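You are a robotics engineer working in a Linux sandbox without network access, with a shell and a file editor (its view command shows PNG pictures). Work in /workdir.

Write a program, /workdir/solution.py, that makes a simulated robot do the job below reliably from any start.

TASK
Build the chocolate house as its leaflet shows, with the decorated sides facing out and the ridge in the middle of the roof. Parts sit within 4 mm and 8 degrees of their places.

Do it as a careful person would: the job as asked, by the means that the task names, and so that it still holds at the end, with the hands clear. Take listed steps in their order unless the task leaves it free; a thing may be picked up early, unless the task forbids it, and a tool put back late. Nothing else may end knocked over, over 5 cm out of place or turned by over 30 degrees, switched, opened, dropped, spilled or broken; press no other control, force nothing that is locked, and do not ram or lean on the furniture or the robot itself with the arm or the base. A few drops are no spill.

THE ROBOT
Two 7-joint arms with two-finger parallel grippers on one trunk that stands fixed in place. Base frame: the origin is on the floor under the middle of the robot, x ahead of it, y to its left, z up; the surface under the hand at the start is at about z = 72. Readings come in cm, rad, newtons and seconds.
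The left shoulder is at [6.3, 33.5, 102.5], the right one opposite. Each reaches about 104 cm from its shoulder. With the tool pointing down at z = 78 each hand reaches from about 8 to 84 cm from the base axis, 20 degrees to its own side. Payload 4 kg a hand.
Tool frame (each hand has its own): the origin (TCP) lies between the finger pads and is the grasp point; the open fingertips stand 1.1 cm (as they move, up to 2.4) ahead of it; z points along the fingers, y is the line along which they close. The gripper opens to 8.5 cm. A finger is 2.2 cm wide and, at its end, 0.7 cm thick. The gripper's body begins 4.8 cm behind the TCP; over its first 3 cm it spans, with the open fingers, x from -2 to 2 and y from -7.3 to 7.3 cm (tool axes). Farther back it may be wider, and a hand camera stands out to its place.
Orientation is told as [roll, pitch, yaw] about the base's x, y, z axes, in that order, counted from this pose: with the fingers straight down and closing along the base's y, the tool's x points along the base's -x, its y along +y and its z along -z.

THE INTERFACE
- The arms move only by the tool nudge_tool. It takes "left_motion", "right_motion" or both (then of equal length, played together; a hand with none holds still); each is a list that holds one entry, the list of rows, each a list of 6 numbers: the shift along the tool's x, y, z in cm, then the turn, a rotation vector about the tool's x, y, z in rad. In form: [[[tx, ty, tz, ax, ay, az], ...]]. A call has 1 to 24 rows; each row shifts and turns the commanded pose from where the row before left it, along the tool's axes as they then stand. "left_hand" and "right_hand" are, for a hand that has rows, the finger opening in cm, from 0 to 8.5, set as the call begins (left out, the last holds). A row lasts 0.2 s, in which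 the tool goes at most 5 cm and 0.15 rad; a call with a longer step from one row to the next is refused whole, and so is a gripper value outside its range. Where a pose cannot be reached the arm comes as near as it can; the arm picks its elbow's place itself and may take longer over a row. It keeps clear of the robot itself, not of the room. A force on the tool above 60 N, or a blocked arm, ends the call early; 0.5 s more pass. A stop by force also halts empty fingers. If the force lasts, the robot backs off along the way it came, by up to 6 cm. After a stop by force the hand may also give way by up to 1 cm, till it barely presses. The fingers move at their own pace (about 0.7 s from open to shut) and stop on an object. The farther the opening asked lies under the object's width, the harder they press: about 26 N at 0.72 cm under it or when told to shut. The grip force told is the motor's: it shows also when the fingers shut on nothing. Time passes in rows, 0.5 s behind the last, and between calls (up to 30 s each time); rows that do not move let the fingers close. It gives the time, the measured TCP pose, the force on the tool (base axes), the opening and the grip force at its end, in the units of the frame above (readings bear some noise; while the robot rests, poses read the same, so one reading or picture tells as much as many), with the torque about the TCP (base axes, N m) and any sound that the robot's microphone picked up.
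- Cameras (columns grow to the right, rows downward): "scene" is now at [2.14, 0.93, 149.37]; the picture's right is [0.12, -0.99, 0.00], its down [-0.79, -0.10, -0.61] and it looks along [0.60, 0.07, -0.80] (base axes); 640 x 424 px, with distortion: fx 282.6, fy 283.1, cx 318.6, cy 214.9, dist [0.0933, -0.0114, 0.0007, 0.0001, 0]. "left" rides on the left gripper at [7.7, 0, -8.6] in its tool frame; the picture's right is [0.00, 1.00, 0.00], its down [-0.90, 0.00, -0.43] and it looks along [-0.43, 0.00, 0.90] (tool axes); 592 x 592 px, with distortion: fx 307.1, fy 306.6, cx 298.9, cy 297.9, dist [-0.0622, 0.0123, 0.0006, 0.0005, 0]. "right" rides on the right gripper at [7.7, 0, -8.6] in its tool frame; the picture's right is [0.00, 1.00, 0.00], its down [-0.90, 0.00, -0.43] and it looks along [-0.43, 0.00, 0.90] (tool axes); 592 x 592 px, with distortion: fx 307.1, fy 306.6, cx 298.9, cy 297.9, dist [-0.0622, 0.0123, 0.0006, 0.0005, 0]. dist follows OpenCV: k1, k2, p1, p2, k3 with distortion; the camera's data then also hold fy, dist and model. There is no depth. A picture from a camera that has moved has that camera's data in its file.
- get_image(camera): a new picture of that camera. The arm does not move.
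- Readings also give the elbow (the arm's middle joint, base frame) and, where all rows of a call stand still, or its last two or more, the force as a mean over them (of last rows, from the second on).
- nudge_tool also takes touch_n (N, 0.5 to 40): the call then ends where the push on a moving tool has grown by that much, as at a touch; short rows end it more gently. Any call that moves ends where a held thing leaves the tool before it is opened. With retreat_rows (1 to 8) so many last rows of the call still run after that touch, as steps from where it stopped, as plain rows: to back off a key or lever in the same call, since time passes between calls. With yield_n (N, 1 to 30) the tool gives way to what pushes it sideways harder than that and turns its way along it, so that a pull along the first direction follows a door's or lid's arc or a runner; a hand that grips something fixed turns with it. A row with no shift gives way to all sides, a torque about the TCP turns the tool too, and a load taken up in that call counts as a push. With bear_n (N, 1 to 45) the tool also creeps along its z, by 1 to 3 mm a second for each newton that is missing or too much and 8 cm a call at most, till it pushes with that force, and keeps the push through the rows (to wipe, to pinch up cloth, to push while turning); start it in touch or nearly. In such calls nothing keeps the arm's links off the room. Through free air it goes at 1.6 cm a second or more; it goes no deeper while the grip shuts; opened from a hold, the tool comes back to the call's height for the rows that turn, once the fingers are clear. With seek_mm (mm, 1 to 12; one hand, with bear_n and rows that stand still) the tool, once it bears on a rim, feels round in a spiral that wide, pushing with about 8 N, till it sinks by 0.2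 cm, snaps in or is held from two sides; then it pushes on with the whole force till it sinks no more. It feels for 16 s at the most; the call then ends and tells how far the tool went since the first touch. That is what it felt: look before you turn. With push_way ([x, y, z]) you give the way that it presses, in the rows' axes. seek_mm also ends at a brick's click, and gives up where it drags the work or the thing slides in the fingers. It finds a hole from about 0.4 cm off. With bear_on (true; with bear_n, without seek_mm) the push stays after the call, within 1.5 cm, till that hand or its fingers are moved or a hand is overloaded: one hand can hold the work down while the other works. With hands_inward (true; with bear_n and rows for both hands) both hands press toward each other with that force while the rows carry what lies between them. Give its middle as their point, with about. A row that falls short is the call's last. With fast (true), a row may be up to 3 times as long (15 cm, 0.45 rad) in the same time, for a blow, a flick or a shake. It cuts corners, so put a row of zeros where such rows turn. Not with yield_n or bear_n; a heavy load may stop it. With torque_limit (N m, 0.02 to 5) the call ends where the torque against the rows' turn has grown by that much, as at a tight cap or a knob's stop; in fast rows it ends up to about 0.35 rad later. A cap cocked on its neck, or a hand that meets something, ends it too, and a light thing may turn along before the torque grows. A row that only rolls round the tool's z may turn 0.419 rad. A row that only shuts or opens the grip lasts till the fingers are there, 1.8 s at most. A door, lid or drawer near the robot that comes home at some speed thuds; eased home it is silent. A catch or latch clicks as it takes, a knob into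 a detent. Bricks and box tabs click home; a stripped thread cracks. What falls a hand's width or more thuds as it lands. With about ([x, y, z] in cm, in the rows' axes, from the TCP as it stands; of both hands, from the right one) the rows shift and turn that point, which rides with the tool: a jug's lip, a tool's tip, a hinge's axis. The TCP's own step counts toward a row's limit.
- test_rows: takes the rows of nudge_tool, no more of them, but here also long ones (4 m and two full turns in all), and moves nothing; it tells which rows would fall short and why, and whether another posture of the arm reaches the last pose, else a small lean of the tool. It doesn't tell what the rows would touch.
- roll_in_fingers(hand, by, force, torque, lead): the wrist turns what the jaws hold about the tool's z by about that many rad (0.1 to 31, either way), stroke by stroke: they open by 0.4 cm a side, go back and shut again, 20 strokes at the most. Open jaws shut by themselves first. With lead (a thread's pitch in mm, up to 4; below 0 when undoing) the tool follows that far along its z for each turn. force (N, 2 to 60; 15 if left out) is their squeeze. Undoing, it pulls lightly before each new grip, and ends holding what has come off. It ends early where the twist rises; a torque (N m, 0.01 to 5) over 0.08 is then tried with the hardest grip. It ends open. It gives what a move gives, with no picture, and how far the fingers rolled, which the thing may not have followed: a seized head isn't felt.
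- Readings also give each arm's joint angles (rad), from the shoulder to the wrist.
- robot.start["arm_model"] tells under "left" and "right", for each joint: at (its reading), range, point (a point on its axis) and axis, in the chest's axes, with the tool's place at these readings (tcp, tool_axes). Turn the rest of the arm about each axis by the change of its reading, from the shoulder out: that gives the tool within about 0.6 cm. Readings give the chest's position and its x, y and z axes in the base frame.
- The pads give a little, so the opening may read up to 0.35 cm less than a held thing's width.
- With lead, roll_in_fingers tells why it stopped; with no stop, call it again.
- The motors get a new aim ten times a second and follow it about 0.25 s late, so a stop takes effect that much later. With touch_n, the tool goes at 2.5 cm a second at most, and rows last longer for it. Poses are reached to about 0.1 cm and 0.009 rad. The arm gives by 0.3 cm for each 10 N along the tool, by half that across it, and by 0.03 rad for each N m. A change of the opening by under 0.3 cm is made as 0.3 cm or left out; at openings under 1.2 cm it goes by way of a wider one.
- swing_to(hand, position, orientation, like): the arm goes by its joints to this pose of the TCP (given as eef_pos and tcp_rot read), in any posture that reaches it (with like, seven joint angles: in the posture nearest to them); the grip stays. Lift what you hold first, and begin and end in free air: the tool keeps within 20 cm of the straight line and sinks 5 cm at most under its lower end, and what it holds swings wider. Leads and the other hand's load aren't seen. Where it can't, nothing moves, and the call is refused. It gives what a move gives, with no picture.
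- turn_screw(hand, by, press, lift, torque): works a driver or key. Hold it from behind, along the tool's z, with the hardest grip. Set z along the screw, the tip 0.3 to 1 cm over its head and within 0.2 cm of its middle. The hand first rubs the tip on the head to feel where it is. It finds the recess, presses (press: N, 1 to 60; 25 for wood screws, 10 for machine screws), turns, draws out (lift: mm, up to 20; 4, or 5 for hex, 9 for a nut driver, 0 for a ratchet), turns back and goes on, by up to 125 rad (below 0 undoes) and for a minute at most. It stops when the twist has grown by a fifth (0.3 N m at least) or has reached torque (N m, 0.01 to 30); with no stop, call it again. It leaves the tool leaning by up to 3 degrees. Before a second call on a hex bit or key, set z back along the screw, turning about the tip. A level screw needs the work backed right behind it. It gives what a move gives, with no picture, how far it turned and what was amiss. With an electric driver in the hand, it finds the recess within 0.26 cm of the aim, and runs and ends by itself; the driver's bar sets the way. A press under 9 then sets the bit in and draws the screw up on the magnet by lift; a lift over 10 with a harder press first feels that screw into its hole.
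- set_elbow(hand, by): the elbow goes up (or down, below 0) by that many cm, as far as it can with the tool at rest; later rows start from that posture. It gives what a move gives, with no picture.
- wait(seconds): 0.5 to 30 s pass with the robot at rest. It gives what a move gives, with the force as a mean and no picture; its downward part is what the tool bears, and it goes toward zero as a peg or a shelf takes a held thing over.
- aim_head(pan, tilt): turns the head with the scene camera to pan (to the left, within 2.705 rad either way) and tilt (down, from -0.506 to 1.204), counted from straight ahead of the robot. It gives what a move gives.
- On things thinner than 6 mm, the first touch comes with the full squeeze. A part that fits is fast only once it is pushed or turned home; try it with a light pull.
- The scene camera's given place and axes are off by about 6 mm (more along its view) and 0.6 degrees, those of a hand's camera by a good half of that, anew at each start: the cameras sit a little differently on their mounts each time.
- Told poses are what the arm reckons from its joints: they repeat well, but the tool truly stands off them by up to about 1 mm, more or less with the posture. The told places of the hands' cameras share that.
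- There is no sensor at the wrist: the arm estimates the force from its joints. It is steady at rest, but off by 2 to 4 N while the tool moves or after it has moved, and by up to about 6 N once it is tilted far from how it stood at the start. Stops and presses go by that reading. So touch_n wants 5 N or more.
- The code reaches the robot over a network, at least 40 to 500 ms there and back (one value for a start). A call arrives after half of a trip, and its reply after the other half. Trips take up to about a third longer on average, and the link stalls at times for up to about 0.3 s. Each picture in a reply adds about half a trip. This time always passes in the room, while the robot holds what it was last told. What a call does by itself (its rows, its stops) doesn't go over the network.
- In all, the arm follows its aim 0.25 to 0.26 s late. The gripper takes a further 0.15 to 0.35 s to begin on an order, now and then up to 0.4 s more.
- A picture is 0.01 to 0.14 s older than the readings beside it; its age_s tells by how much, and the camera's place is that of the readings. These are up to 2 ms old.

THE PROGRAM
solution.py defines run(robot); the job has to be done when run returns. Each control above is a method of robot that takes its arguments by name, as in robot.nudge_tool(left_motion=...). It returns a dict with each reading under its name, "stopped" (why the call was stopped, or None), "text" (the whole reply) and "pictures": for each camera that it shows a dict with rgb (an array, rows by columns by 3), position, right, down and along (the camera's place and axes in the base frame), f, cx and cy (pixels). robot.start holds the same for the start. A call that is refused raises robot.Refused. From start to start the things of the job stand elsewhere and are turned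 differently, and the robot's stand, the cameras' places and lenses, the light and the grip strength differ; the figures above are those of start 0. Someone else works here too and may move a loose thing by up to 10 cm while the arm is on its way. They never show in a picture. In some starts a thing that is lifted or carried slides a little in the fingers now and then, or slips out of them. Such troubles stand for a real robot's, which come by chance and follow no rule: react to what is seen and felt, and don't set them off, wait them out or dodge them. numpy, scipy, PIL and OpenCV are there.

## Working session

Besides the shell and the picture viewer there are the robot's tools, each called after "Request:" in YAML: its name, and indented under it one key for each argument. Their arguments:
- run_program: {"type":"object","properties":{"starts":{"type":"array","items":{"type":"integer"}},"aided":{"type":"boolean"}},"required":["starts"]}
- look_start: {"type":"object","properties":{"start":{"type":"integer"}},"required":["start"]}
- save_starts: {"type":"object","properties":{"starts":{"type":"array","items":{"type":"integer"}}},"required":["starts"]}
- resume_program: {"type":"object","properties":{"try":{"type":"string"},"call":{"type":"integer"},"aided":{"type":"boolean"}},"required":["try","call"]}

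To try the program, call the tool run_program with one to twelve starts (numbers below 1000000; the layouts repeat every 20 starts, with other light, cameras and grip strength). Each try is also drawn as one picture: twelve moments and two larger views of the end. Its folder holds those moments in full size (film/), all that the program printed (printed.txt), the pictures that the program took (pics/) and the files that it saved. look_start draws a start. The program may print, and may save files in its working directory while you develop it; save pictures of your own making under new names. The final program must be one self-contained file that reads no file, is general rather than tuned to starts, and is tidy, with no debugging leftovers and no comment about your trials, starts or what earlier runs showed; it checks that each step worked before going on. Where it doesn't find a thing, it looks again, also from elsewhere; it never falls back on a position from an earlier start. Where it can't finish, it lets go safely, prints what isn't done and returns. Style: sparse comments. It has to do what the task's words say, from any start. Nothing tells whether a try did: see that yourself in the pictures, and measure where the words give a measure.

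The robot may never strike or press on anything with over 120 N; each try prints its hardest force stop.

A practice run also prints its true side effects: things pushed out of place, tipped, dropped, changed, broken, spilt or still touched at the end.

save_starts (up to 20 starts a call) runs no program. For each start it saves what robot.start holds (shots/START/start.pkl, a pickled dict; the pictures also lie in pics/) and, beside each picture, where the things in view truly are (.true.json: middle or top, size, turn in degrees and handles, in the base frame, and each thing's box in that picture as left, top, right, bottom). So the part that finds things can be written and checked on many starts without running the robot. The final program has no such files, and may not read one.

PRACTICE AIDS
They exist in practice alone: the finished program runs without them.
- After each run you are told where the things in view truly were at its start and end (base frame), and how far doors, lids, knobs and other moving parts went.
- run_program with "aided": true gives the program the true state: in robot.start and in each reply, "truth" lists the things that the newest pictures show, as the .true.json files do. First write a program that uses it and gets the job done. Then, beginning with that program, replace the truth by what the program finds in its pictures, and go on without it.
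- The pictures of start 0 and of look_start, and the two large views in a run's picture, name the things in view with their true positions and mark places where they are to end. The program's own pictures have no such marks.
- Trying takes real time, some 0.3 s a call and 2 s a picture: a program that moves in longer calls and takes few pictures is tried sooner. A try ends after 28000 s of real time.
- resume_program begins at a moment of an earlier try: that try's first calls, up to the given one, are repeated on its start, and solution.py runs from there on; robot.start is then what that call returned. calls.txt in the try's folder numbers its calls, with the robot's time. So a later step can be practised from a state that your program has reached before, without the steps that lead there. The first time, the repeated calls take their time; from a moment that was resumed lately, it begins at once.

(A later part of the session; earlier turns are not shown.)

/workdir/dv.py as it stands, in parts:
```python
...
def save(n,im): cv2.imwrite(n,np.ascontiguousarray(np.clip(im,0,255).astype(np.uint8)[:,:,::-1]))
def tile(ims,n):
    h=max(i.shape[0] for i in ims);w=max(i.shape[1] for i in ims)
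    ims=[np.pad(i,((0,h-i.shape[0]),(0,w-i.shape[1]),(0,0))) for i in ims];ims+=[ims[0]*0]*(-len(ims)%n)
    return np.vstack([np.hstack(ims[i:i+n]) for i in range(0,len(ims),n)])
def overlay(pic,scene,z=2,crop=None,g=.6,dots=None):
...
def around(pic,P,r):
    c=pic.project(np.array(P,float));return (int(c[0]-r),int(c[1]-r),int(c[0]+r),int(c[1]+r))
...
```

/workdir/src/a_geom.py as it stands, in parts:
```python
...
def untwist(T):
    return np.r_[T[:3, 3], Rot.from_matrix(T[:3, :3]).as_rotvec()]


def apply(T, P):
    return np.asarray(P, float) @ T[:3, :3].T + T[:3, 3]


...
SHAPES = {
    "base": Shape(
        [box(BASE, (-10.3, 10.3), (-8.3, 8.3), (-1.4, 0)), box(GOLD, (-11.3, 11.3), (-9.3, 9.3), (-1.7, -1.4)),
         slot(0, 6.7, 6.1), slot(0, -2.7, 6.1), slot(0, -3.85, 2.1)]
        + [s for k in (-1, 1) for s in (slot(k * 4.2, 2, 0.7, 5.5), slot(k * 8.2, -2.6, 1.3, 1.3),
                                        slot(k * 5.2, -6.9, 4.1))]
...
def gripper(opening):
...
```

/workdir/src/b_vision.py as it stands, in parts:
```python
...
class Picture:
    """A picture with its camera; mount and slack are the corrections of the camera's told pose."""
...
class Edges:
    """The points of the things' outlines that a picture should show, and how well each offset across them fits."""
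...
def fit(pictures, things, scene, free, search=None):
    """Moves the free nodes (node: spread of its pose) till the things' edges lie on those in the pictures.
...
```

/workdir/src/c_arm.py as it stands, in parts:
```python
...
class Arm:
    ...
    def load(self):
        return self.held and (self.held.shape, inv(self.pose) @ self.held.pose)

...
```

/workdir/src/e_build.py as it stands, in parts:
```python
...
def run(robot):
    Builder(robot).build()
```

```bash
cd /workdir && cat >> dv.py <<'E'

import glob,ast
class Run:
    def __init__(s,name):
        s.dir=sorted(glob.glob(f'/workdir/runs/{name}*'))[0];s.snaps={};s.truth={}
        f=open(s.dir+'/snaps.pkl','rb')
        while True:
            try:n,tag,d=pickle.load(f)
            except Exception:break
            s.snaps[n]=(tag,d)
            if tag=='truth':
                d=dict(d['@dict']);s.truth[d['idx']]=ast.literal_eval(d['truth'])
        s.files=[p for p in sorted(glob.glob(s.dir+'/pics/*.png'),key=lambda p:int(os.path.basename(p).split('_')[0])) if not os.path.basename(p).startswith('000')]
    def rgb(s,i): return cv2.imread(s.files[i-1])[:,:,::-1].astype(np.float32)
    def pic(s,i):
        d=json.load(open(s.files[i-1][:-4]+'.json'));d['rgb']=s.rgb(i);p=Picture(d);p.idx=i;return p
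    def get(s,n):
        memo={}
        def un(o):
            if isinstance(o,tuple) and o and isinstance(o[0],str) and o[0][0]=='@':
                return SHAPES[o[1]] if o[0]=='@shape' else gripper(o[1]) if o[0]=='@gripper' else (s.rgb(o[1]) if o[1] else np.zeros((592,592,3),np.float32))
            if isinstance(o,dict):
                if id(o) in memo:return memo[id(o)]
                if '@dict' in o:return {un(k):un(v) for k,v in o['@dict']}
                r=memo[id(o)]=object.__new__(globals()[o['@']])
                for k,v in o.items():
                    if k!='@':r.__dict__[k]=un(v)
                return r
            if isinstance(o,list):return [un(v) for v in o]
            return o
        return un(s.snaps[n][1])
def vv(T):
    v=untwist(T);return "%s %s"%(v[:3],np.degrees(v[3:]).round(1))
def showfit(run,n,z=3,r=110,refit=True,full=False,g=.6):
    k=run.get(n);st={x:x.local for x in k['free']}
    if refit:
        f=fit(**k);print(n,[(t.name,int(a),int(b)) for t,(a,b) in f.items() if b],[(x.name,vv(inv(st[x])@x.local)) for x in st])
    t=k['things'][0];ims=[]
    for p in k['pictures']:
        crop=None if full else around(p,apply(t.pose,t.shape.centre),r)
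        ims.append(overlay(p,k['scene'],z,crop,g,Edges(p,k['things'],k['scene'])))
    return ims
E
grep -n "" runs/005_start2/log.txt | sed -n '/PUT tree/,$p' | grep -v "^[0-9]*: " | cut -c1-210 | head -42; python3 -c "
from dv import *
r=Run('005_start2');print(len(r.files))
save('v/a.png',tile(showfit(r,23,3,130)+showfit(r,27,3,130),2))"
```

```text
275:[219 413s] PUT tree base [ 8.2 -2.6  0. ] q [ 0.26  0.74 -0.07  1.94 -0.53  0.34 -1.7 ]
276:[219 413s]   travel left [48.85 13.38 83.03] q [ 0.32  0.57  0.04  1.91 -0.46  0.56 -1.79]
277:[220 415s]     nudge l 4 [33.62 31.8  86.03] q [-0.01  0.41 -0.06  2.09  0.02  0.9  -0.04] w 3.52 F [-0.6, 0.5, -2.1]  
278:[221 418s]     nudge l 15 [48.77 13.31 83.03] q [ 0.46  0.58  0.24  1.92 -0.65  0.6  -1.62] w 3.52 F [-1.7, -0.1, -2.0]  
279:[223 418s]  fit#166 pics [74, 75] 0.8s base 763/823 ridge 183/196  slab 50/67  slab 24/43 door 51/54 wall 50/77 wall 48/77 gable 22/39 gable 92/114 | base [0.02 0.07 0.01] [ 0.2 -0.1 -0.2]; slack [-0.05  0.
280:[223 418s]  fit#167 pics [74, 75] 0.1s tree 26/43 | pads [ 0.21 -0.03 -0.13] [-0.   4.6 -0. ]
281:[224 423s]     nudge l 12 [48.76 12.61 77.76] q [ 0.29  0.69  0.05  1.98 -0.83  0.43 -1.39] w 3.52 F [-0.4, -1.1, -2.7]  
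282:[226 423s]  fit#170 pics [76, 77] 0.9s base 670/748 ridge 175/184  slab 49/67  slab 37/39 door 52/54 wall 12/18 wall 55/79 gable 17/25 gable 85/113 | base [-0.05  0.01  0.01] [ 0.2 -0.1 -0.1]; slack [ 0.05 
283:[226 423s]  fit#171 pics [76, 77] 0.1s tree 35/51 | pads [-0.45  0.02 -0.18] [ 0.  -3.4 -0. ]
284:[227 426s]     nudge l 2 [48.7  12.94 77.55] q [ 0.39  0.69  0.14  1.95 -0.76  0.46 -1.49] w 3.52 F [-2.1, -1.1, -2.4]  
285:[229 426s]  fit#174 pics [78, 79] 0.8s base 641/716 ridge 180/188  slab 49/67  slab 38/38 door 51/54 wall 6/10 wall 55/79 gable 16/24 gable 84/112 | base [-0.02 -0.01  0.03] [ 0.1 -0.1  0.1]; slack [ 0.    
286:[229 426s]  fit#175 pics [78, 79] 0.1s tree 30/44 | pads [ 0.05 -0.01 -0.17] [-0.1 -0.1  0. ]
287:[230 428s]     nudge l 1 [48.73 12.85 77.31] q [ 0.39  0.7   0.14  1.95 -0.77  0.46 -1.49] w 3.52 F [-1.5, 0.1, -1.7]  
288:[231 430s]     nudge l 6 [48.67 12.81 76.53] q [ 0.38  0.71  0.12  1.95 -0.78  0.44 -1.46] w 3.52 F [-2.3, 0.0, -0.5] stopped in row 6 (left hand): the force on the tool changed by as much as was asked; the
289:[232 431s]     nudge l 2 [48.74 12.82 77.35] q [ 0.39  0.69  0.13  1.96 -0.78  0.45 -1.48] w 3.52 F [-0.9, -0.5, -1.8]  
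290:[234 431s]  fit#178 pics [80, 81] 0.7s base 639/712 ridge 179/187  slab 49/67  slab 37/38 door 50/54 wall 6/10 wall 54/80 gable 15/23 gable 82/113 | base [-0.01 -0.    0.02] [ 0.2 -0.1 -0. ]; slack [ 0.05  
291:[234 431s]  fit#179 pics [80, 81] 0.1s tree 31/56 | pads [-0.37 -0.02  0.68] [-0.1 -1.8  0. ]
292:[235 433s]     nudge l 2 [48.58 13.33 78.02] q [ 0.42  0.68  0.19  1.94 -0.73  0.5  -1.53] w 3.52 F [-2.0, 0.0, -1.7]  
293:[237 433s]  fit#182 pics [82, 83] 0.8s base 655/722 ridge 179/189  slab 49/67  slab 38/41 door 50/54 wall 7/12 wall 55/79 gable 15/23 gable 90/113 | base [ 0.01 -0.03  0.01] [ 0.2 -0.1 -0. ]; slack [ 0.03  
294:[237 433s]  fit#183 pics [82, 83] 0.1s tree 29/43 | pads [ 0.37  0.04 -0.75] [ 0.1 -2.  -0. ]
295:[238 436s]     nudge l 2 [48.8  12.69 77.4 ] q [ 0.5   0.71  0.24  1.9  -0.68  0.53 -1.61] w 3.52 F [-1.2, -0.8, 0.2]  
296:[240 436s]  fit#186 pics [84, 85] 0.8s base 642/704 ridge 179/186  slab 50/67  slab 37/37 door 51/54 wall 5/9 wall 55/80 gable 15/23 gable 83/113 | base [0.01 0.06 0.04] [ 0.2 -0.  -0. ]; slack [-0.02  0.26
297:[240 436s]  fit#187 pics [84, 85] 0.1s tree 41/57 | pads [-0.21 -0.01  0.55] [-0.1 -2.7  0. ]
298:[241 438s]     nudge l 2 [48.58 13.09 77.85] q [ 0.55  0.7   0.3   1.89 -0.64  0.57 -1.68] w 3.52 F [-1.7, -1.0, -3.3]  
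299:[242 440s]     nudge l 7 [48.61 13.05 77.49] q [ 0.55  0.71  0.3   1.89 -0.64  0.56 -1.67] w 3.52 F [-0.9, 0.0, 0.8] stopped in row 5 (left hand): the force on the tool changed by as much as was asked; the 
300:[243 441s]     nudge l 1 [48.66 13.07 77.91] q [ 0.55  0.7   0.3   1.88 -0.64  0.58 -1.68] w 3.52 F [-0.1, -1.1, -2.0]  
301:[245 441s]  fit#190 pics [86, 87] 0.8s base 639/701 ridge 184/187  slab 47/67  slab 35/39 door 49/54 wall 4/7 wall 52/80 gable 14/22 gable 90/113 | base [ 0.03 -0.02  0.05] [0.2 0.  0.1]; slack [-0.01  0.21
302:[245 441s]  fit#191 pics [86, 87] 0.1s tree 41/52 | pads [ 0.03 -0.    0.02] [-0.  -0.5 -0. ]
303:[246 443s]     nudge l 1 [48.68 13.04 77.9 ] q [ 0.57  0.71  0.32  1.88 -0.63  0.58 -1.7 ] w 3.52 F [-0.5, -0.6, -1.2]  
304:[247 445s]     nudge l 7 [48.72 13.04 77.5 ] q [ 0.56  0.72  0.31  1.88 -0.64  0.57 -1.69] w 3.52 F [-1.1, 0.2, -0.2] stopped in row 5 (left hand): the force on the tool changed by as much as was asked; the
305:[248 446s]     nudge l 1 [48.54 13.01 77.93] q [ 0.57  0.7   0.31  1.88 -0.63  0.58 -1.69] w 3.52 F [-0.1, -0.3, -0.7]  
306:[250 446s]  fit#194 pics [88, 89] 0.8s base 646/700 ridge 183/186  slab 47/67  slab 36/41 door 49/54 wall 0/6 wall 52/80 gable 14/22 gable 86/113 | base [ 0.01 -0.01  0.05] [0.2 0.  0. ]; slack [ 0.    0.19
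307:[250 446s]  fit#195 pics [88, 89] 0.1s tree 38/51 | pads [-0.03  0.02 -0.02] [0. 0. 0.]
308:[251 448s]     nudge l 1 [48.67 13.04 77.77] q [ 0.55  0.71  0.3   1.88 -0.64  0.57 -1.68] w 3.52 F [-2.3, 0.3, -1.9]  
309:[252 450s]     nudge l 6 [48.71 13.03 77.49] q [ 0.56  0.71  0.3   1.89 -0.64  0.56 -1.68] w 3.52 F [-1.0, -0.4, -0.7] stopped in row 5 (left hand): the force on the tool changed by as much as was asked; th
310:[253 451s]     nudge l 1 [48.57 13.14 77.85] q [ 0.56  0.71  0.31  1.88 -0.63  0.58 -1.68] w 3.52 F [-1.1, 0.4, -1.0]  
311:[255 451s]  fit#198 pics [90, 91] 0.8s base 647/701 ridge 184/187  slab 48/67  slab 38/40 door 50/54 wall 0/6 wall 52/80 gable 13/21 gable 86/113 | base [-0.02 -0.    0.05] [0.2 0.  0. ]; slack [ 0.01  0.21
312:[255 451s]  fit#199 pics [90, 91] 0.1s tree 42/53 | pads [-0.01 -0.    0.02] [-0.1  0.2  0. ]
313:[256 453s]     nudge l 1 [48.62 13.04 77.92] q [ 0.56  0.71  0.31  1.88 -0.63  0.58 -1.69] w 3.52 F [-1.3, 0.0, -1.4]  
314:[257 455s]     nudge l 7 [48.62 13.05 77.51] q [ 0.56  0.72  0.31  1.88 -0.64  0.57 -1.69] w 3.52 F [-1.4, 0.2, -0.2] stopped in row 5 (left hand): the force on the tool changed by as much as was asked; the
315:[258 456s]     nudge l 1 [48.63 13.06 77.87] q [ 0.56  0.7   0.31  1.89 -0.64  0.57 -1.68] w 3.52 F [-1.4, 0.2, -2.1]  
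316:[260 456s]  fit#202 pics [92, 93] 0.8s base 645/702 ridge 185/187  slab 48/67  slab 36/39 door 51/54 wall 1/9 wall 54/80 gable 15/22 gable 89/113 | base [0.   0.02 0.02] [ 0.1 -0.   0. ]; slack [ 0.03  0.22
93
23 [('wall', 74, 89)] [('pads', '[ 0.01  0.01 -0.22] [ 0.3  0.2 -0.3]')]
27 [('wall', 74, 97)] [('pads', '[ 0.02 -0.02  0.24] [-0.  -0.2  0.1]')]
```

View /workdir/v/a.png

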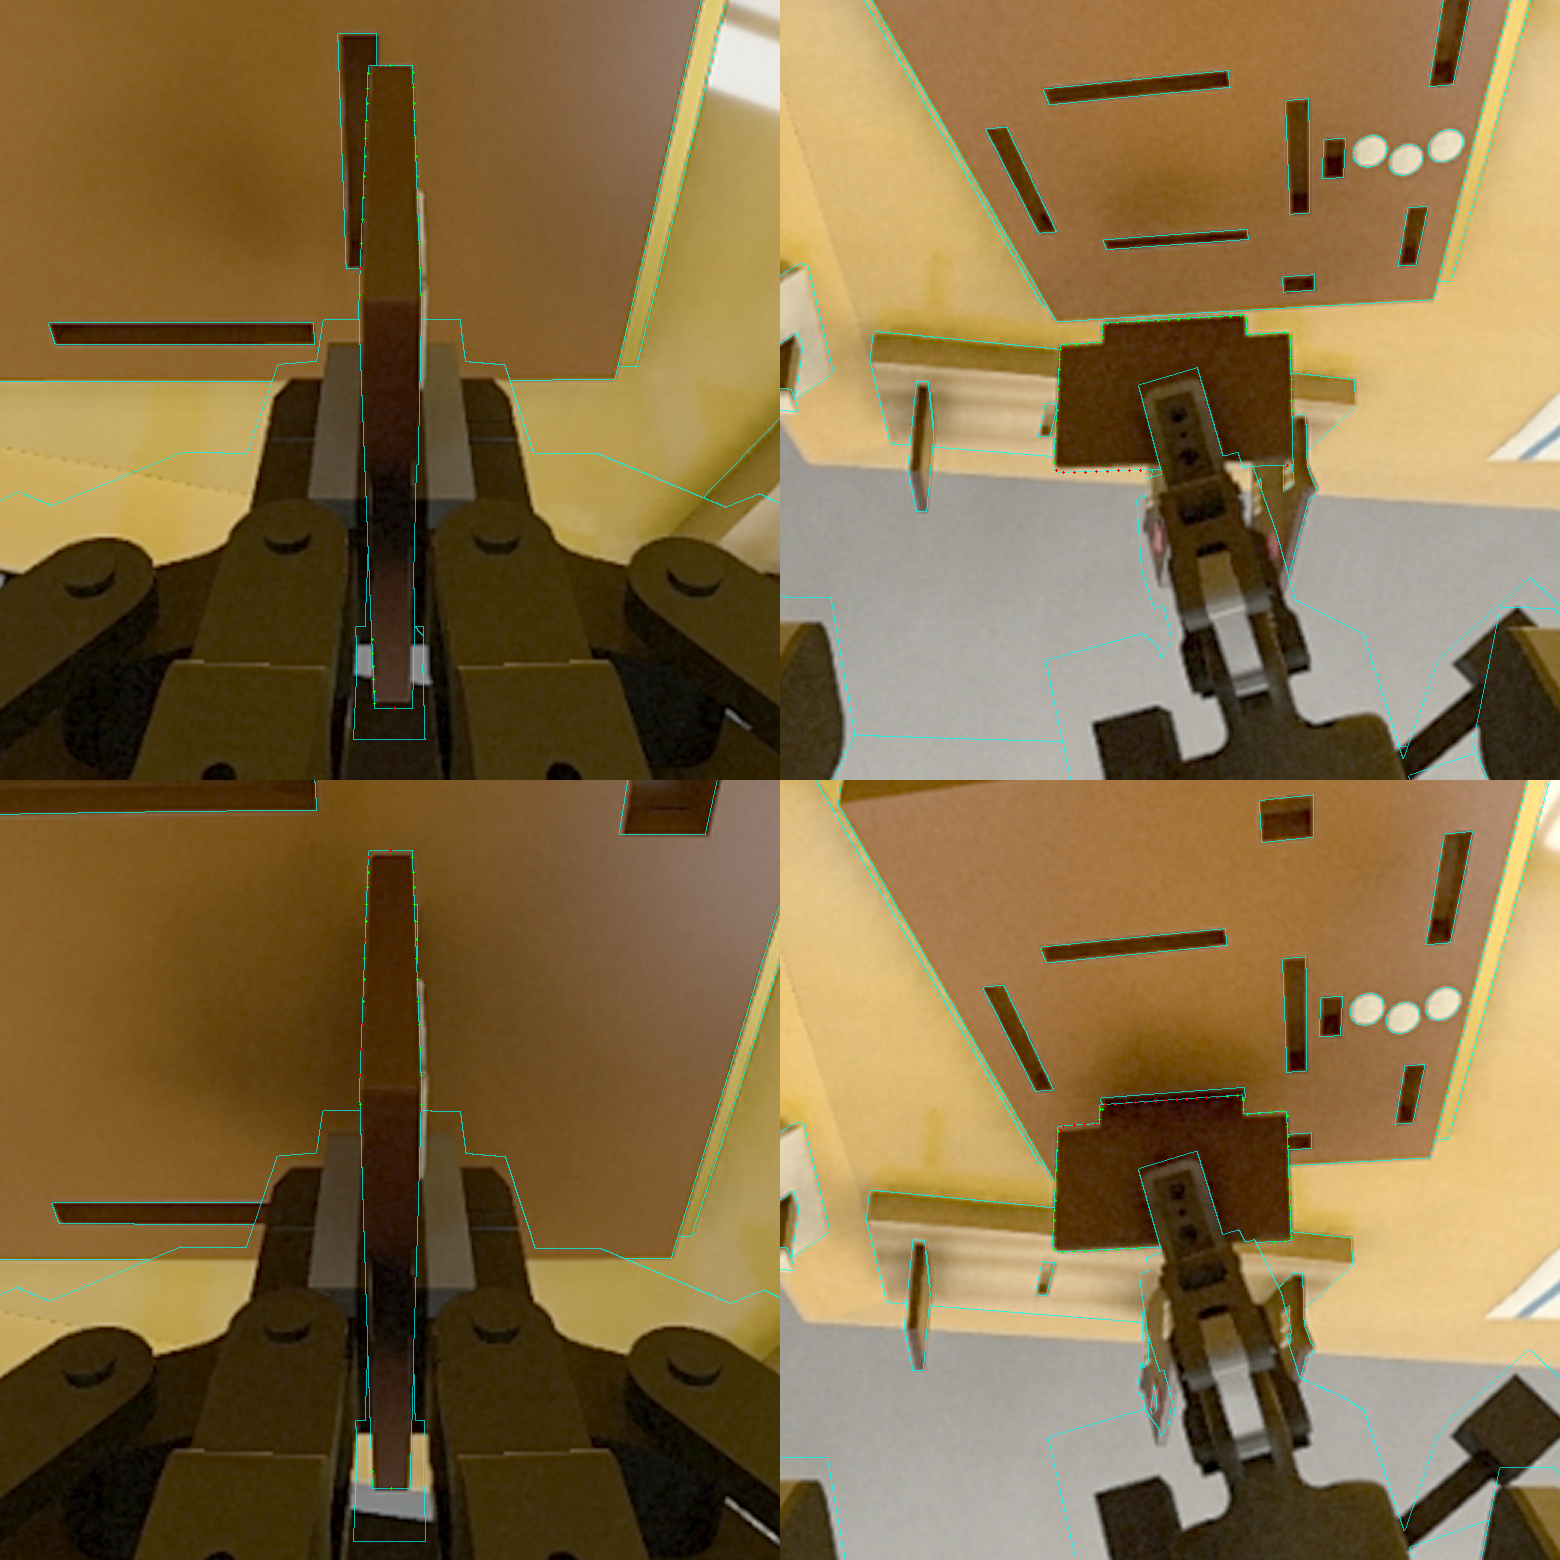

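View /workdir/runs/005_start3/film/11_80s.png

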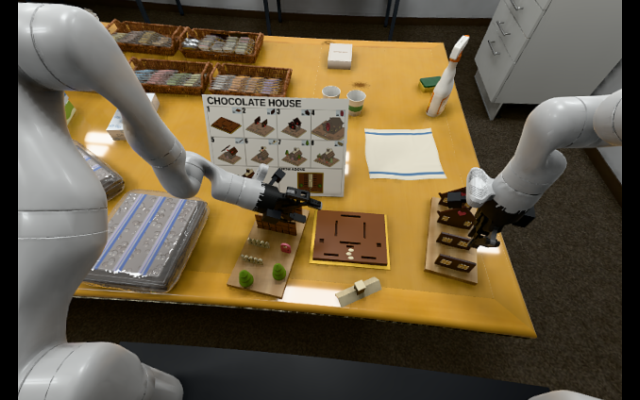

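```bash
cd /workdir; ls; wc -l src/*; cat src/a_geom.py
```

```text
__pycache__
all.txt
ba0.py
cam.py
dv.py
ex2.py
ex_head.py
fake.py
geo.py
mk.sh
mountR0.npy
pics
runs
shots
solution.py
src
start0
t1.py
t2.py
t3.py
v
  325 src/a_geom.py
  184 src/b_vision.py
  132 src/c_arm.py
  214 src/d_plan.py
  281 src/e_build.py
   97 src/z_dev.py
 1233 total
"""Builds the chocolate house: finds the parts by fitting their models to the camera pictures,
plans a grip and a way for each, and sets it into its place. Lengths are in cm."""
from copy import copy
from functools import lru_cache
from itertools import islice, product

import cv2
import numpy as np
from numpy.linalg import inv, norm
from scipy.ndimage import gaussian_filter1d, map_coordinates
from scipy.optimize import least_squares
from scipy.spatial import ConvexHull
from scipy.spatial.transform import Rotation as Rot

TABLE_Z = 72.0
TAB = 0.8
DOWN = np.diag([-1.0, 1.0, -1.0])


class Trouble(Exception):
    """A step did not work."""


# ---------------------------------------------------------------- poses

def shift(x=0.0, y=0.0, z=0.0):
    T = np.eye(4)
    T[:3, 3] = x, y, z
    return T


def frame(R, p=(0, 0, 0)):
    T = shift(*p)
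    T[:3, :3] = R
    return T


def turn(axis, degrees):
    return frame(Rot.from_euler(axis, degrees, degrees=True).as_matrix())


def spot(x, y, yaw=0.0, z=0.0):
    return shift(x, y, z) @ turn("z", yaw)


def twist(v):
    return frame(cv2.Rodrigues(np.array(v[3:], float))[0], v[:3])


def untwist(T):
    return np.r_[T[:3, 3], Rot.from_matrix(T[:3, :3]).as_rotvec()]


def apply(T, P):
    return np.asarray(P, float) @ T[:3, :3].T + T[:3, 3]


def undone(poses):
    U = np.zeros_like(poses) + np.eye(4)
    U[..., :3, :3] = poses[..., :3, :3].swapaxes(-1, -2)
    U[..., :3, 3:] = -U[..., :3, :3] @ poses[..., :3, 3:]
    return U


def spread_over(poses, P):
    """The points as they lie at each of the poses."""
    return (P @ poses[:, :3, :3].transpose(0, 2, 1) + poses[:, None, :3, 3]).reshape(-1, 3)


def apart(A, B):
    """Distance and angle (degrees) between two poses."""
    v = untwist(inv(A) @ B)
    return norm(v[:3]), np.degrees(norm(v[3:]))


def unit(V):
    return V / (norm(V, axis=-1, keepdims=True) + 1e-12)


def raised(T, height):
    return shift(z=height) @ T


def between(A, B, count):
    """So many poses on the straight way from A to B, with B as the last."""
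    v = untwist(inv(A) @ B)
    return np.array([A @ twist(v * k / count) for k in range(1, count + 1)])


# ---------------------------------------------------------------- models

TABLE, DARK, MILK, BASE, SLOT, GOLD, WOOD, CREAM, GREEN, PINK, WINDOW, PAPER, ROBOT, UNKNOWN = range(14)


class Shape:
    """A union of convex solids, each given as (material, corner points)."""

    def __init__(self, solids, spacing=0.4):
        planes, points, tangents = [], [], []
        for _, V in solids:
            V = np.asarray(V, float)
            hull = ConvexHull(V)
            faces = hull.equations[np.unique(hull.equations.round(4) + 0.0, axis=0, return_index=True)[1]]
            planes.append(faces)
            V = V[hull.vertices]
            on = abs(V @ faces[:, :3].T + faces[:, 3]) < 1e-4
            for i, j in zip(*np.nonzero(np.triu(on.astype(int) @ on.T >= 2, 1))):
                length = norm(V[j] - V[i])
                if length > 0.25:
                    n = max(1, round(length / spacing))
                    points.append(V[i] + ((np.arange(n) + 0.5) / n)[:, None] * (V[j] - V[i]))
                    tangents.append(np.tile((V[j] - V[i]) / length, (n, 1)))
        self.hulls = [(faces, np.min(V, 0), np.max(V, 0)) for faces, (_, V) in zip(planes, solids)]
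        self.materials = np.array([m for m, _ in solids])
        self.planes = np.vstack(planes)
        self.owner = np.repeat(np.arange(len(planes)), [len(p) for p in planes])
        self.starts = np.searchsorted(self.owner, np.arange(len(planes)))
        self.points, self.tangents = np.vstack(points), np.vstack(tangents)
        self.corners = np.vstack([V for _, V in solids])
        self.skin = np.vstack([self.corners, self.points[::2]])
        self.low, self.high = self.corners.min(0), self.corners.max(0)
        self.centre = (self.low + self.high) / 2
        self.radius = norm(self.corners - self.centre, axis=1).max()

    def cast(self, origin, rays):
        """Depth, material and normal where each ray first meets the shape."""
        along = rays @ self.planes[:, :3].T
        along[along == 0] = 1e-12
        t = -(self.planes[:, :3] @ origin + self.planes[:, 3]) / along
        entering = np.where(along < 0, t, -np.inf)
        enter = np.maximum.reduceat(entering, self.starts, axis=1)
        leave = np.minimum.reduceat(np.where(along > 0, t, np.inf), self.starts, axis=1)
        enter[(enter > leave) | (enter < 0.5)] = np.inf
        solid = enter.argmin(1)
        face = np.where(self.owner == solid[:, None], entering, -np.inf).argmax(1)
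        return enter.min(1), self.materials[solid], self.planes[face, :3]

    def distance(self, P, limit):
        """A lower bound of the least distance of the points from the shape, up to limit."""
        P = P[((P > self.low - limit) & (P < self.high + limit)).all(1)]
        for planes, low, high in self.hulls if len(P) else []:
            boxed = np.maximum(low - P, P - high).max(1)
            near = boxed < limit
            if near.any():
                limit = min(limit, np.maximum(boxed[near], (P[near] @ planes[:, :3].T + planes[:, 3]).max(1)).min())
        return limit


def box(material, xs, ys, zs):
    return material, list(product(xs, ys, zs))


def sheet(material, outline, ys=(-0.3, 0.3)):
    return material, [(x, y, z) for x, z in outline for y in ys]


def mirrored(outline):
    return outline + [(-x, z) for x, z in outline]


def lathe(material, profile, sides=16, x=0.0, y=0.0, squash=1.0):
    angles = np.arange(sides) * 2 * np.pi / sides
    return material, [(x + r * np.cos(a), y + squash * r * np.sin(a), z) for r, z in profile for a in angles]


def slot(x, y, length, width=0.7):
    return box(SLOT, (x - length / 2, x + length / 2), (y - width / 2, y + width / 2), (-0.01, 0.003))


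def tab(material, length):
    return box(material, (-length / 2, length / 2), (-0.3, 0.3), (-TAB, 0))


def windows(x, half, zs):
    return [box(WINDOW, (s * x - half, s * x + half), (-0.33, -0.29), zs) for s in (-1, 1)]


# A board's origin is the middle of its top. A part's origin is the middle of the line on which it
# stands; its decorated side faces -y.
HOUSE_Y, APEX, EAVE = 2.0, 9.6, 4.95
SHAPES = {
    "base": Shape(
        [box(BASE, (-10.3, 10.3), (-8.3, 8.3), (-1.4, 0)), box(GOLD, (-11.3, 11.3), (-9.3, 9.3), (-1.7, -1.4)),
         slot(0, 6.7, 6.1), slot(0, -2.7, 6.1), slot(0, -3.85, 2.1)]
        + [s for k in (-1, 1) for s in (slot(k * 4.2, 2, 0.7, 5.5), slot(k * 8.2, -2.6, 1.3, 1.3),
                                        slot(k * 5.2, -6.9, 4.1))]
        + [lathe(CREAM, [(0.8, 0), (0.8, 0.06)], 12, x, y, 0.67) for x, y in ((0.3, -5), (-0.3, -6.2), (0.3, -7.4))]),
    "wall holder": Shape([box(WOOD, (-6.5, 6.5), (-13, 13), (-1.6, 0)), slot(0, 10.5, 6.1), slot(0, 3.5, 6.1),
                          slot(0, -3.5, 5.5), slot(0, -10.5, 5.5)]),
    "roof holder": Shape([box(WOOD, (-7.5, 7.5), (-14, 14), (-1.6, 0)), slot(0, 11, 12.1), slot(0, 4.5, 12.1),
                          slot(4.8, -1.4, 2.1), slot(-3.2, -1.4, 4.1), slot(-3.2, -6.6, 4.1),
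                          slot(5.2, -8.5, 1.3, 1.3), slot(-2.5, -12.2, 1.3, 1.3)]),
    "wall": Shape([sheet(DARK, mirrored([(4.3, 0), (4.3, 4.9)])), tab(DARK, 5.4)] + windows(2.1, 1.2, (1.5, 3.6))),
    "gable": Shape(
        [sheet(DARK, mirrored([(4.5, 0), (4.5, 5.1)]) + [(0, APEX)]), tab(DARK, 6.0),
         sheet(PINK, mirrored([(0.85, 7.2), (0.5, 7.6)]) + [(0, 6.0)], (-0.33, -0.29))]
        + [sheet(DARK, [(k * x, z) for x, z in outline]) for k in (-1, 1) for outline in (
            [(4.5, 3.0), (5.35, 4.25), (4.5, 5.1)], [(5.35, 4.25), (5.85, 4.75), (5.45, 5.15), (EAVE, APEX - EAVE)])]
        + windows(3.0, 0.8, (1.75, 3.9))),
    "door": Shape([sheet(PINK, mirrored([(1.4, 0)] + [(1.4 * np.cos(a), 2.9 + 1.4 * np.sin(a))
                                                      for a in np.radians([0, 20, 40, 60, 80])])), tab(PINK, 2.0),
                   sheet(CREAM, mirrored([(0.55, 3.35), (0.35, 3.65)]) + [(0, 2.6)], (-0.33, -0.29))]),
    "roof slab": Shape([box(MILK, (-6, 6), (-0.3, 0.3), (-TAB, 6.1))]
                       + [(MILK, [(k * x, y, z) for x, y in ((3.87, 0.3), (4.35, 0.3), (4.0, 0.8), (3.87, 0.8))
                                  for z in (0.3, 4.4)]) for k in (-1, 1)]),
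    "ridge": Shape([sheet(CREAM, [(0, 1.55), (0, 2.02), (k * 1.94, 0.08), (k * 1.9, 0), (k * 1.55, 0)], (-6, 6))
                    for k in (-1, 1)]
                   + [sheet(DARK, [(0, 1.9), (k, 1.0), (k, 4.1), (0, 4.1)], (-1, 1)) for k in (-1, 1)]
                   + [box(CREAM, (-1.12, 1.12), (-1.12, 1.12), (4.1, 4.4))]),
    "tree": Shape([box(DARK, (-0.6, 0.6), (-0.6, 0.6), (-TAB, 0.3)),
                   lathe(GREEN, [(1.81, 0.12), (1.81, 1.32), (1.35, 2.58)]),
                   lathe(GREEN, [(1.45, 2.58), (1.45, 3.36), (0.85, 4.49)]),
                   lathe(GREEN, [(1.05, 4.49), (1.05, 5.08), (0.05, 6.5)])]),
    "fence": Shape([sheet(CREAM, mirrored([(3.1, 0), (3.1, 0.86)])), tab(CREAM, 4.0),
                    box(CREAM, (-2.6, 2.6), (-0.2, 0.2), (1.55, 1.9))]
                   + [sheet(CREAM, [(x + u, z) for u, z in mirrored([(0.45, 0.86), (0.45, 2.5)]) + [(0, 3.0)]])
                      for x in (-2.6, -1.3, 0, 1.3, 2.6)]),
    "leaflet": Shape([(PAPER, [(x, y, z) for x in (-21, 21) for y, z in ((-9.65, 0), (-0.1, 26.5), (9.65, 0))])], 1.0),
}
STOCK = {
    "wall holder": [("wall", 0, -10.5), ("wall", 0, -3.5), ("gable", 0, 3.5), ("gable", 0, 10.5)],
    "roof holder": [("roof slab", 0, 4.5), ("roof slab", 0, 11), ("door", 4.8, -1.4), ("fence", -3.2, -1.4),
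                    ("fence", -3.2, -6.6), ("tree", 5.2, -8.5), ("tree", -2.5, -12.2)],
}
SYMMETRY = {"tree": (0, 90, 180, 270), "fence": (0, 180), "ridge": (0, 180)}

# The steps of the leaflet, with the places of the parts on the base.
ON_ROOF = shift(0, -EAVE, APEX - EAVE) @ turn("x", -45) @ shift(0, -0.3, TAB)
STEPS = [
    ("wall", [spot(4.2, HOUSE_Y, 90), spot(-4.2, HOUSE_Y, -90)]),
    ("gable", [spot(0, 6.7, 180), spot(0, -2.7)]),
    ("door", [spot(0, -3.85)]),
    ("roof slab", [spot(0, HOUSE_Y, yaw) @ ON_ROOF for yaw in (90, -90)]),
    ("ridge", [spot(0, HOUSE_Y, 0, APEX + 0.6 * np.sqrt(2) - 1.55)]),
    ("tree", [spot(8.2, -2.6), spot(-8.2, -2.6)]),
    ("fence", [spot(5.2, -6.9), spot(-5.2, -6.9)]),
]


def propped(degrees):
    """A slab turned up from the roof by so much, with its lower edge still in the gables' hooks."""
    return shift(0, 0.3, 0.6 * np.sin(np.radians(degrees)) - TAB) @ turn("x", degrees) @ shift(0, -0.3, TAB)


def fingertip(opening):
    """How far the fingertips stand ahead of the TCP."""
    return np.sqrt(5.715 ** 2 - (opening / 2 - 0.49) ** 2) - 3.2


@lru_cache(maxsize=None)
def gripper(opening):
    y, z = opening / 2, fingertip(opening)
    elbow = (6.0 + 0.08 * opening, -5.4 - 0.26 * opening)
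    links = [
        (1.1, [(y, z), (y + 0.7, z), (y, z - 3.75), (y + 0.7, z - 3.75)]),
        (0.75, [(y + 0.7, z - 0.6), (y + 1.3, z - 0.7), (y + 0.7, z - 3.9), (y + 1.5, z - 3.9)]),
        (1.6, [(y + 0.1, z - 3.95), (y + 1.9, z - 3.95), (y + 3.2, z - 5.0), (y + 2.6, z - 6.0), (y + 0.1, z - 5.3)]),
        (1.95, [(y + 0.1, z - 5.0), (y + 1.5, z - 5.0), (0.6, -7.7), (2.0, -8.3)]),
        (1.9, [(y + 2.0, z - 5.6), (y + 3.2, z - 5.0), (elbow[0] + 0.6, elbow[1]), (elbow[0], elbow[1] - 1.0),
               (elbow[0] - 0.8, elbow[1])]),
        (0.6, [(3.0, -8.0), (3.0, -9.5), (elbow[0], elbow[1] - 0.8), (elbow[0] - 1.2, elbow[1] + 1.0)])]
    solids = [(ROBOT, [(x, k * v, w) for x in (-half, half) for v, w in outline]) for half, outline in links for k in (-1, 1)]
    solids += [lathe(ROBOT, [(2.2, -6.4), (3.9, -8.0), (3.9, -14.5)], 10, squash=1.1),
               box(ROBOT, (-2.0, 2.0), (-2.6, 2.6), (-8.0, -5.2)),
               box(ROBOT, (-6.3, -3.0), (-1.6, 1.6), (-11.5, -6.3)),
               sheet(ROBOT, [(6.2, -9.3), (9.2, -7.9), (10.7, -11.0), (7.6, -12.4), (3.7, -12.6)], (-1.6, 1.6)),
               lathe(ROBOT, [(4.6, -14.5), (4.6, -35.0)], 8),
               box(ROBOT, (0, 8.0), (-5.0, 5.0), (-19.0, -14.0))]
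    return Shape(solids, 0.6)


class Thing:
    """Something with a pose relative to what carries it."""

    def __init__(self, name, local, parent=None, shape=None, berth=0.0):
        self.name, self.local, self.parent = name, local, parent
        self.shape = shape or SHAPES.get(name)
        self.berth, self.lost = berth, False

    @property
    def pose(self):
        return self.local if self.parent is None else self.parent.pose @ self.local

    def attach(self, parent):
        self.local = self.pose if parent is None else inv(parent.pose) @ self.pose
        self.parent = parent

    def rides_on(self, other):
        return self is other or (self.parent is not None and self.parent.rides_on(other))


def trace(bodies, origin, rays):
    """What each ray meets among the (shape, pose) bodies: index, depth, material, upward part of the normal."""
    depth = np.where(rays[:, 2] < -0.02, (TABLE_Z - origin[2]) / np.minimum(rays[:, 2], -0.02), 1e4)
    material = np.where(depth < 1e4, TABLE, UNKNOWN)
    index, upward = np.full(len(rays), -1), np.ones(len(rays))
    for k, (shape, T) in enumerate(bodies):
        to = apply(T, shape.centre) - origin
        near = np.nonzero(to @ to - np.maximum(rays @ to, 0) ** 2 < shape.radius ** 2)[0]
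        for i in np.array_split(near, len(near) // 4000 + 1) if len(near) else []:
            t, m, n = shape.cast(apply(inv(T), origin), rays[i] @ T[:3, :3])
            hit = t < depth[i]
            i = i[hit]
            depth[i], material[i], index[i], upward[i] = t[hit], m[hit], k, n[hit] @ T[2, :3]
    return index, depth, material, upward


def gap(a, poses, b, B, limit):
    """The least clearance, up to limit, between shape a at any of the poses and shape b at pose B."""
    T = inv(B) @ np.reshape(poses, (-1, 4, 4))
    centres = spread_over(T, a.centre[None])
    T = T[norm(centres - centres.clip(b.low, b.high), axis=1) < a.radius + limit]
    if not len(T):
        return limit
    return min(b.distance(spread_over(T, a.skin), limit), a.distance(spread_over(undone(T), b.skin), limit))


def clearance(bodies, obstacles, limit):
    """The least clearance, up to limit, of the (shape, poses) bodies from the table and the obstacles."""
    for shape, poses in bodies:
        limit = min(limit, spread_over(np.reshape(poses, (-1, 4, 4)), shape.corners)[:, 2].min() - TABLE_Z)
        for thing in obstacles:
            if limit > 0:
                limit = gap(shape, poses, thing.shape, thing.pose, limit + thing.berth) - thing.berth
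    return limit
```

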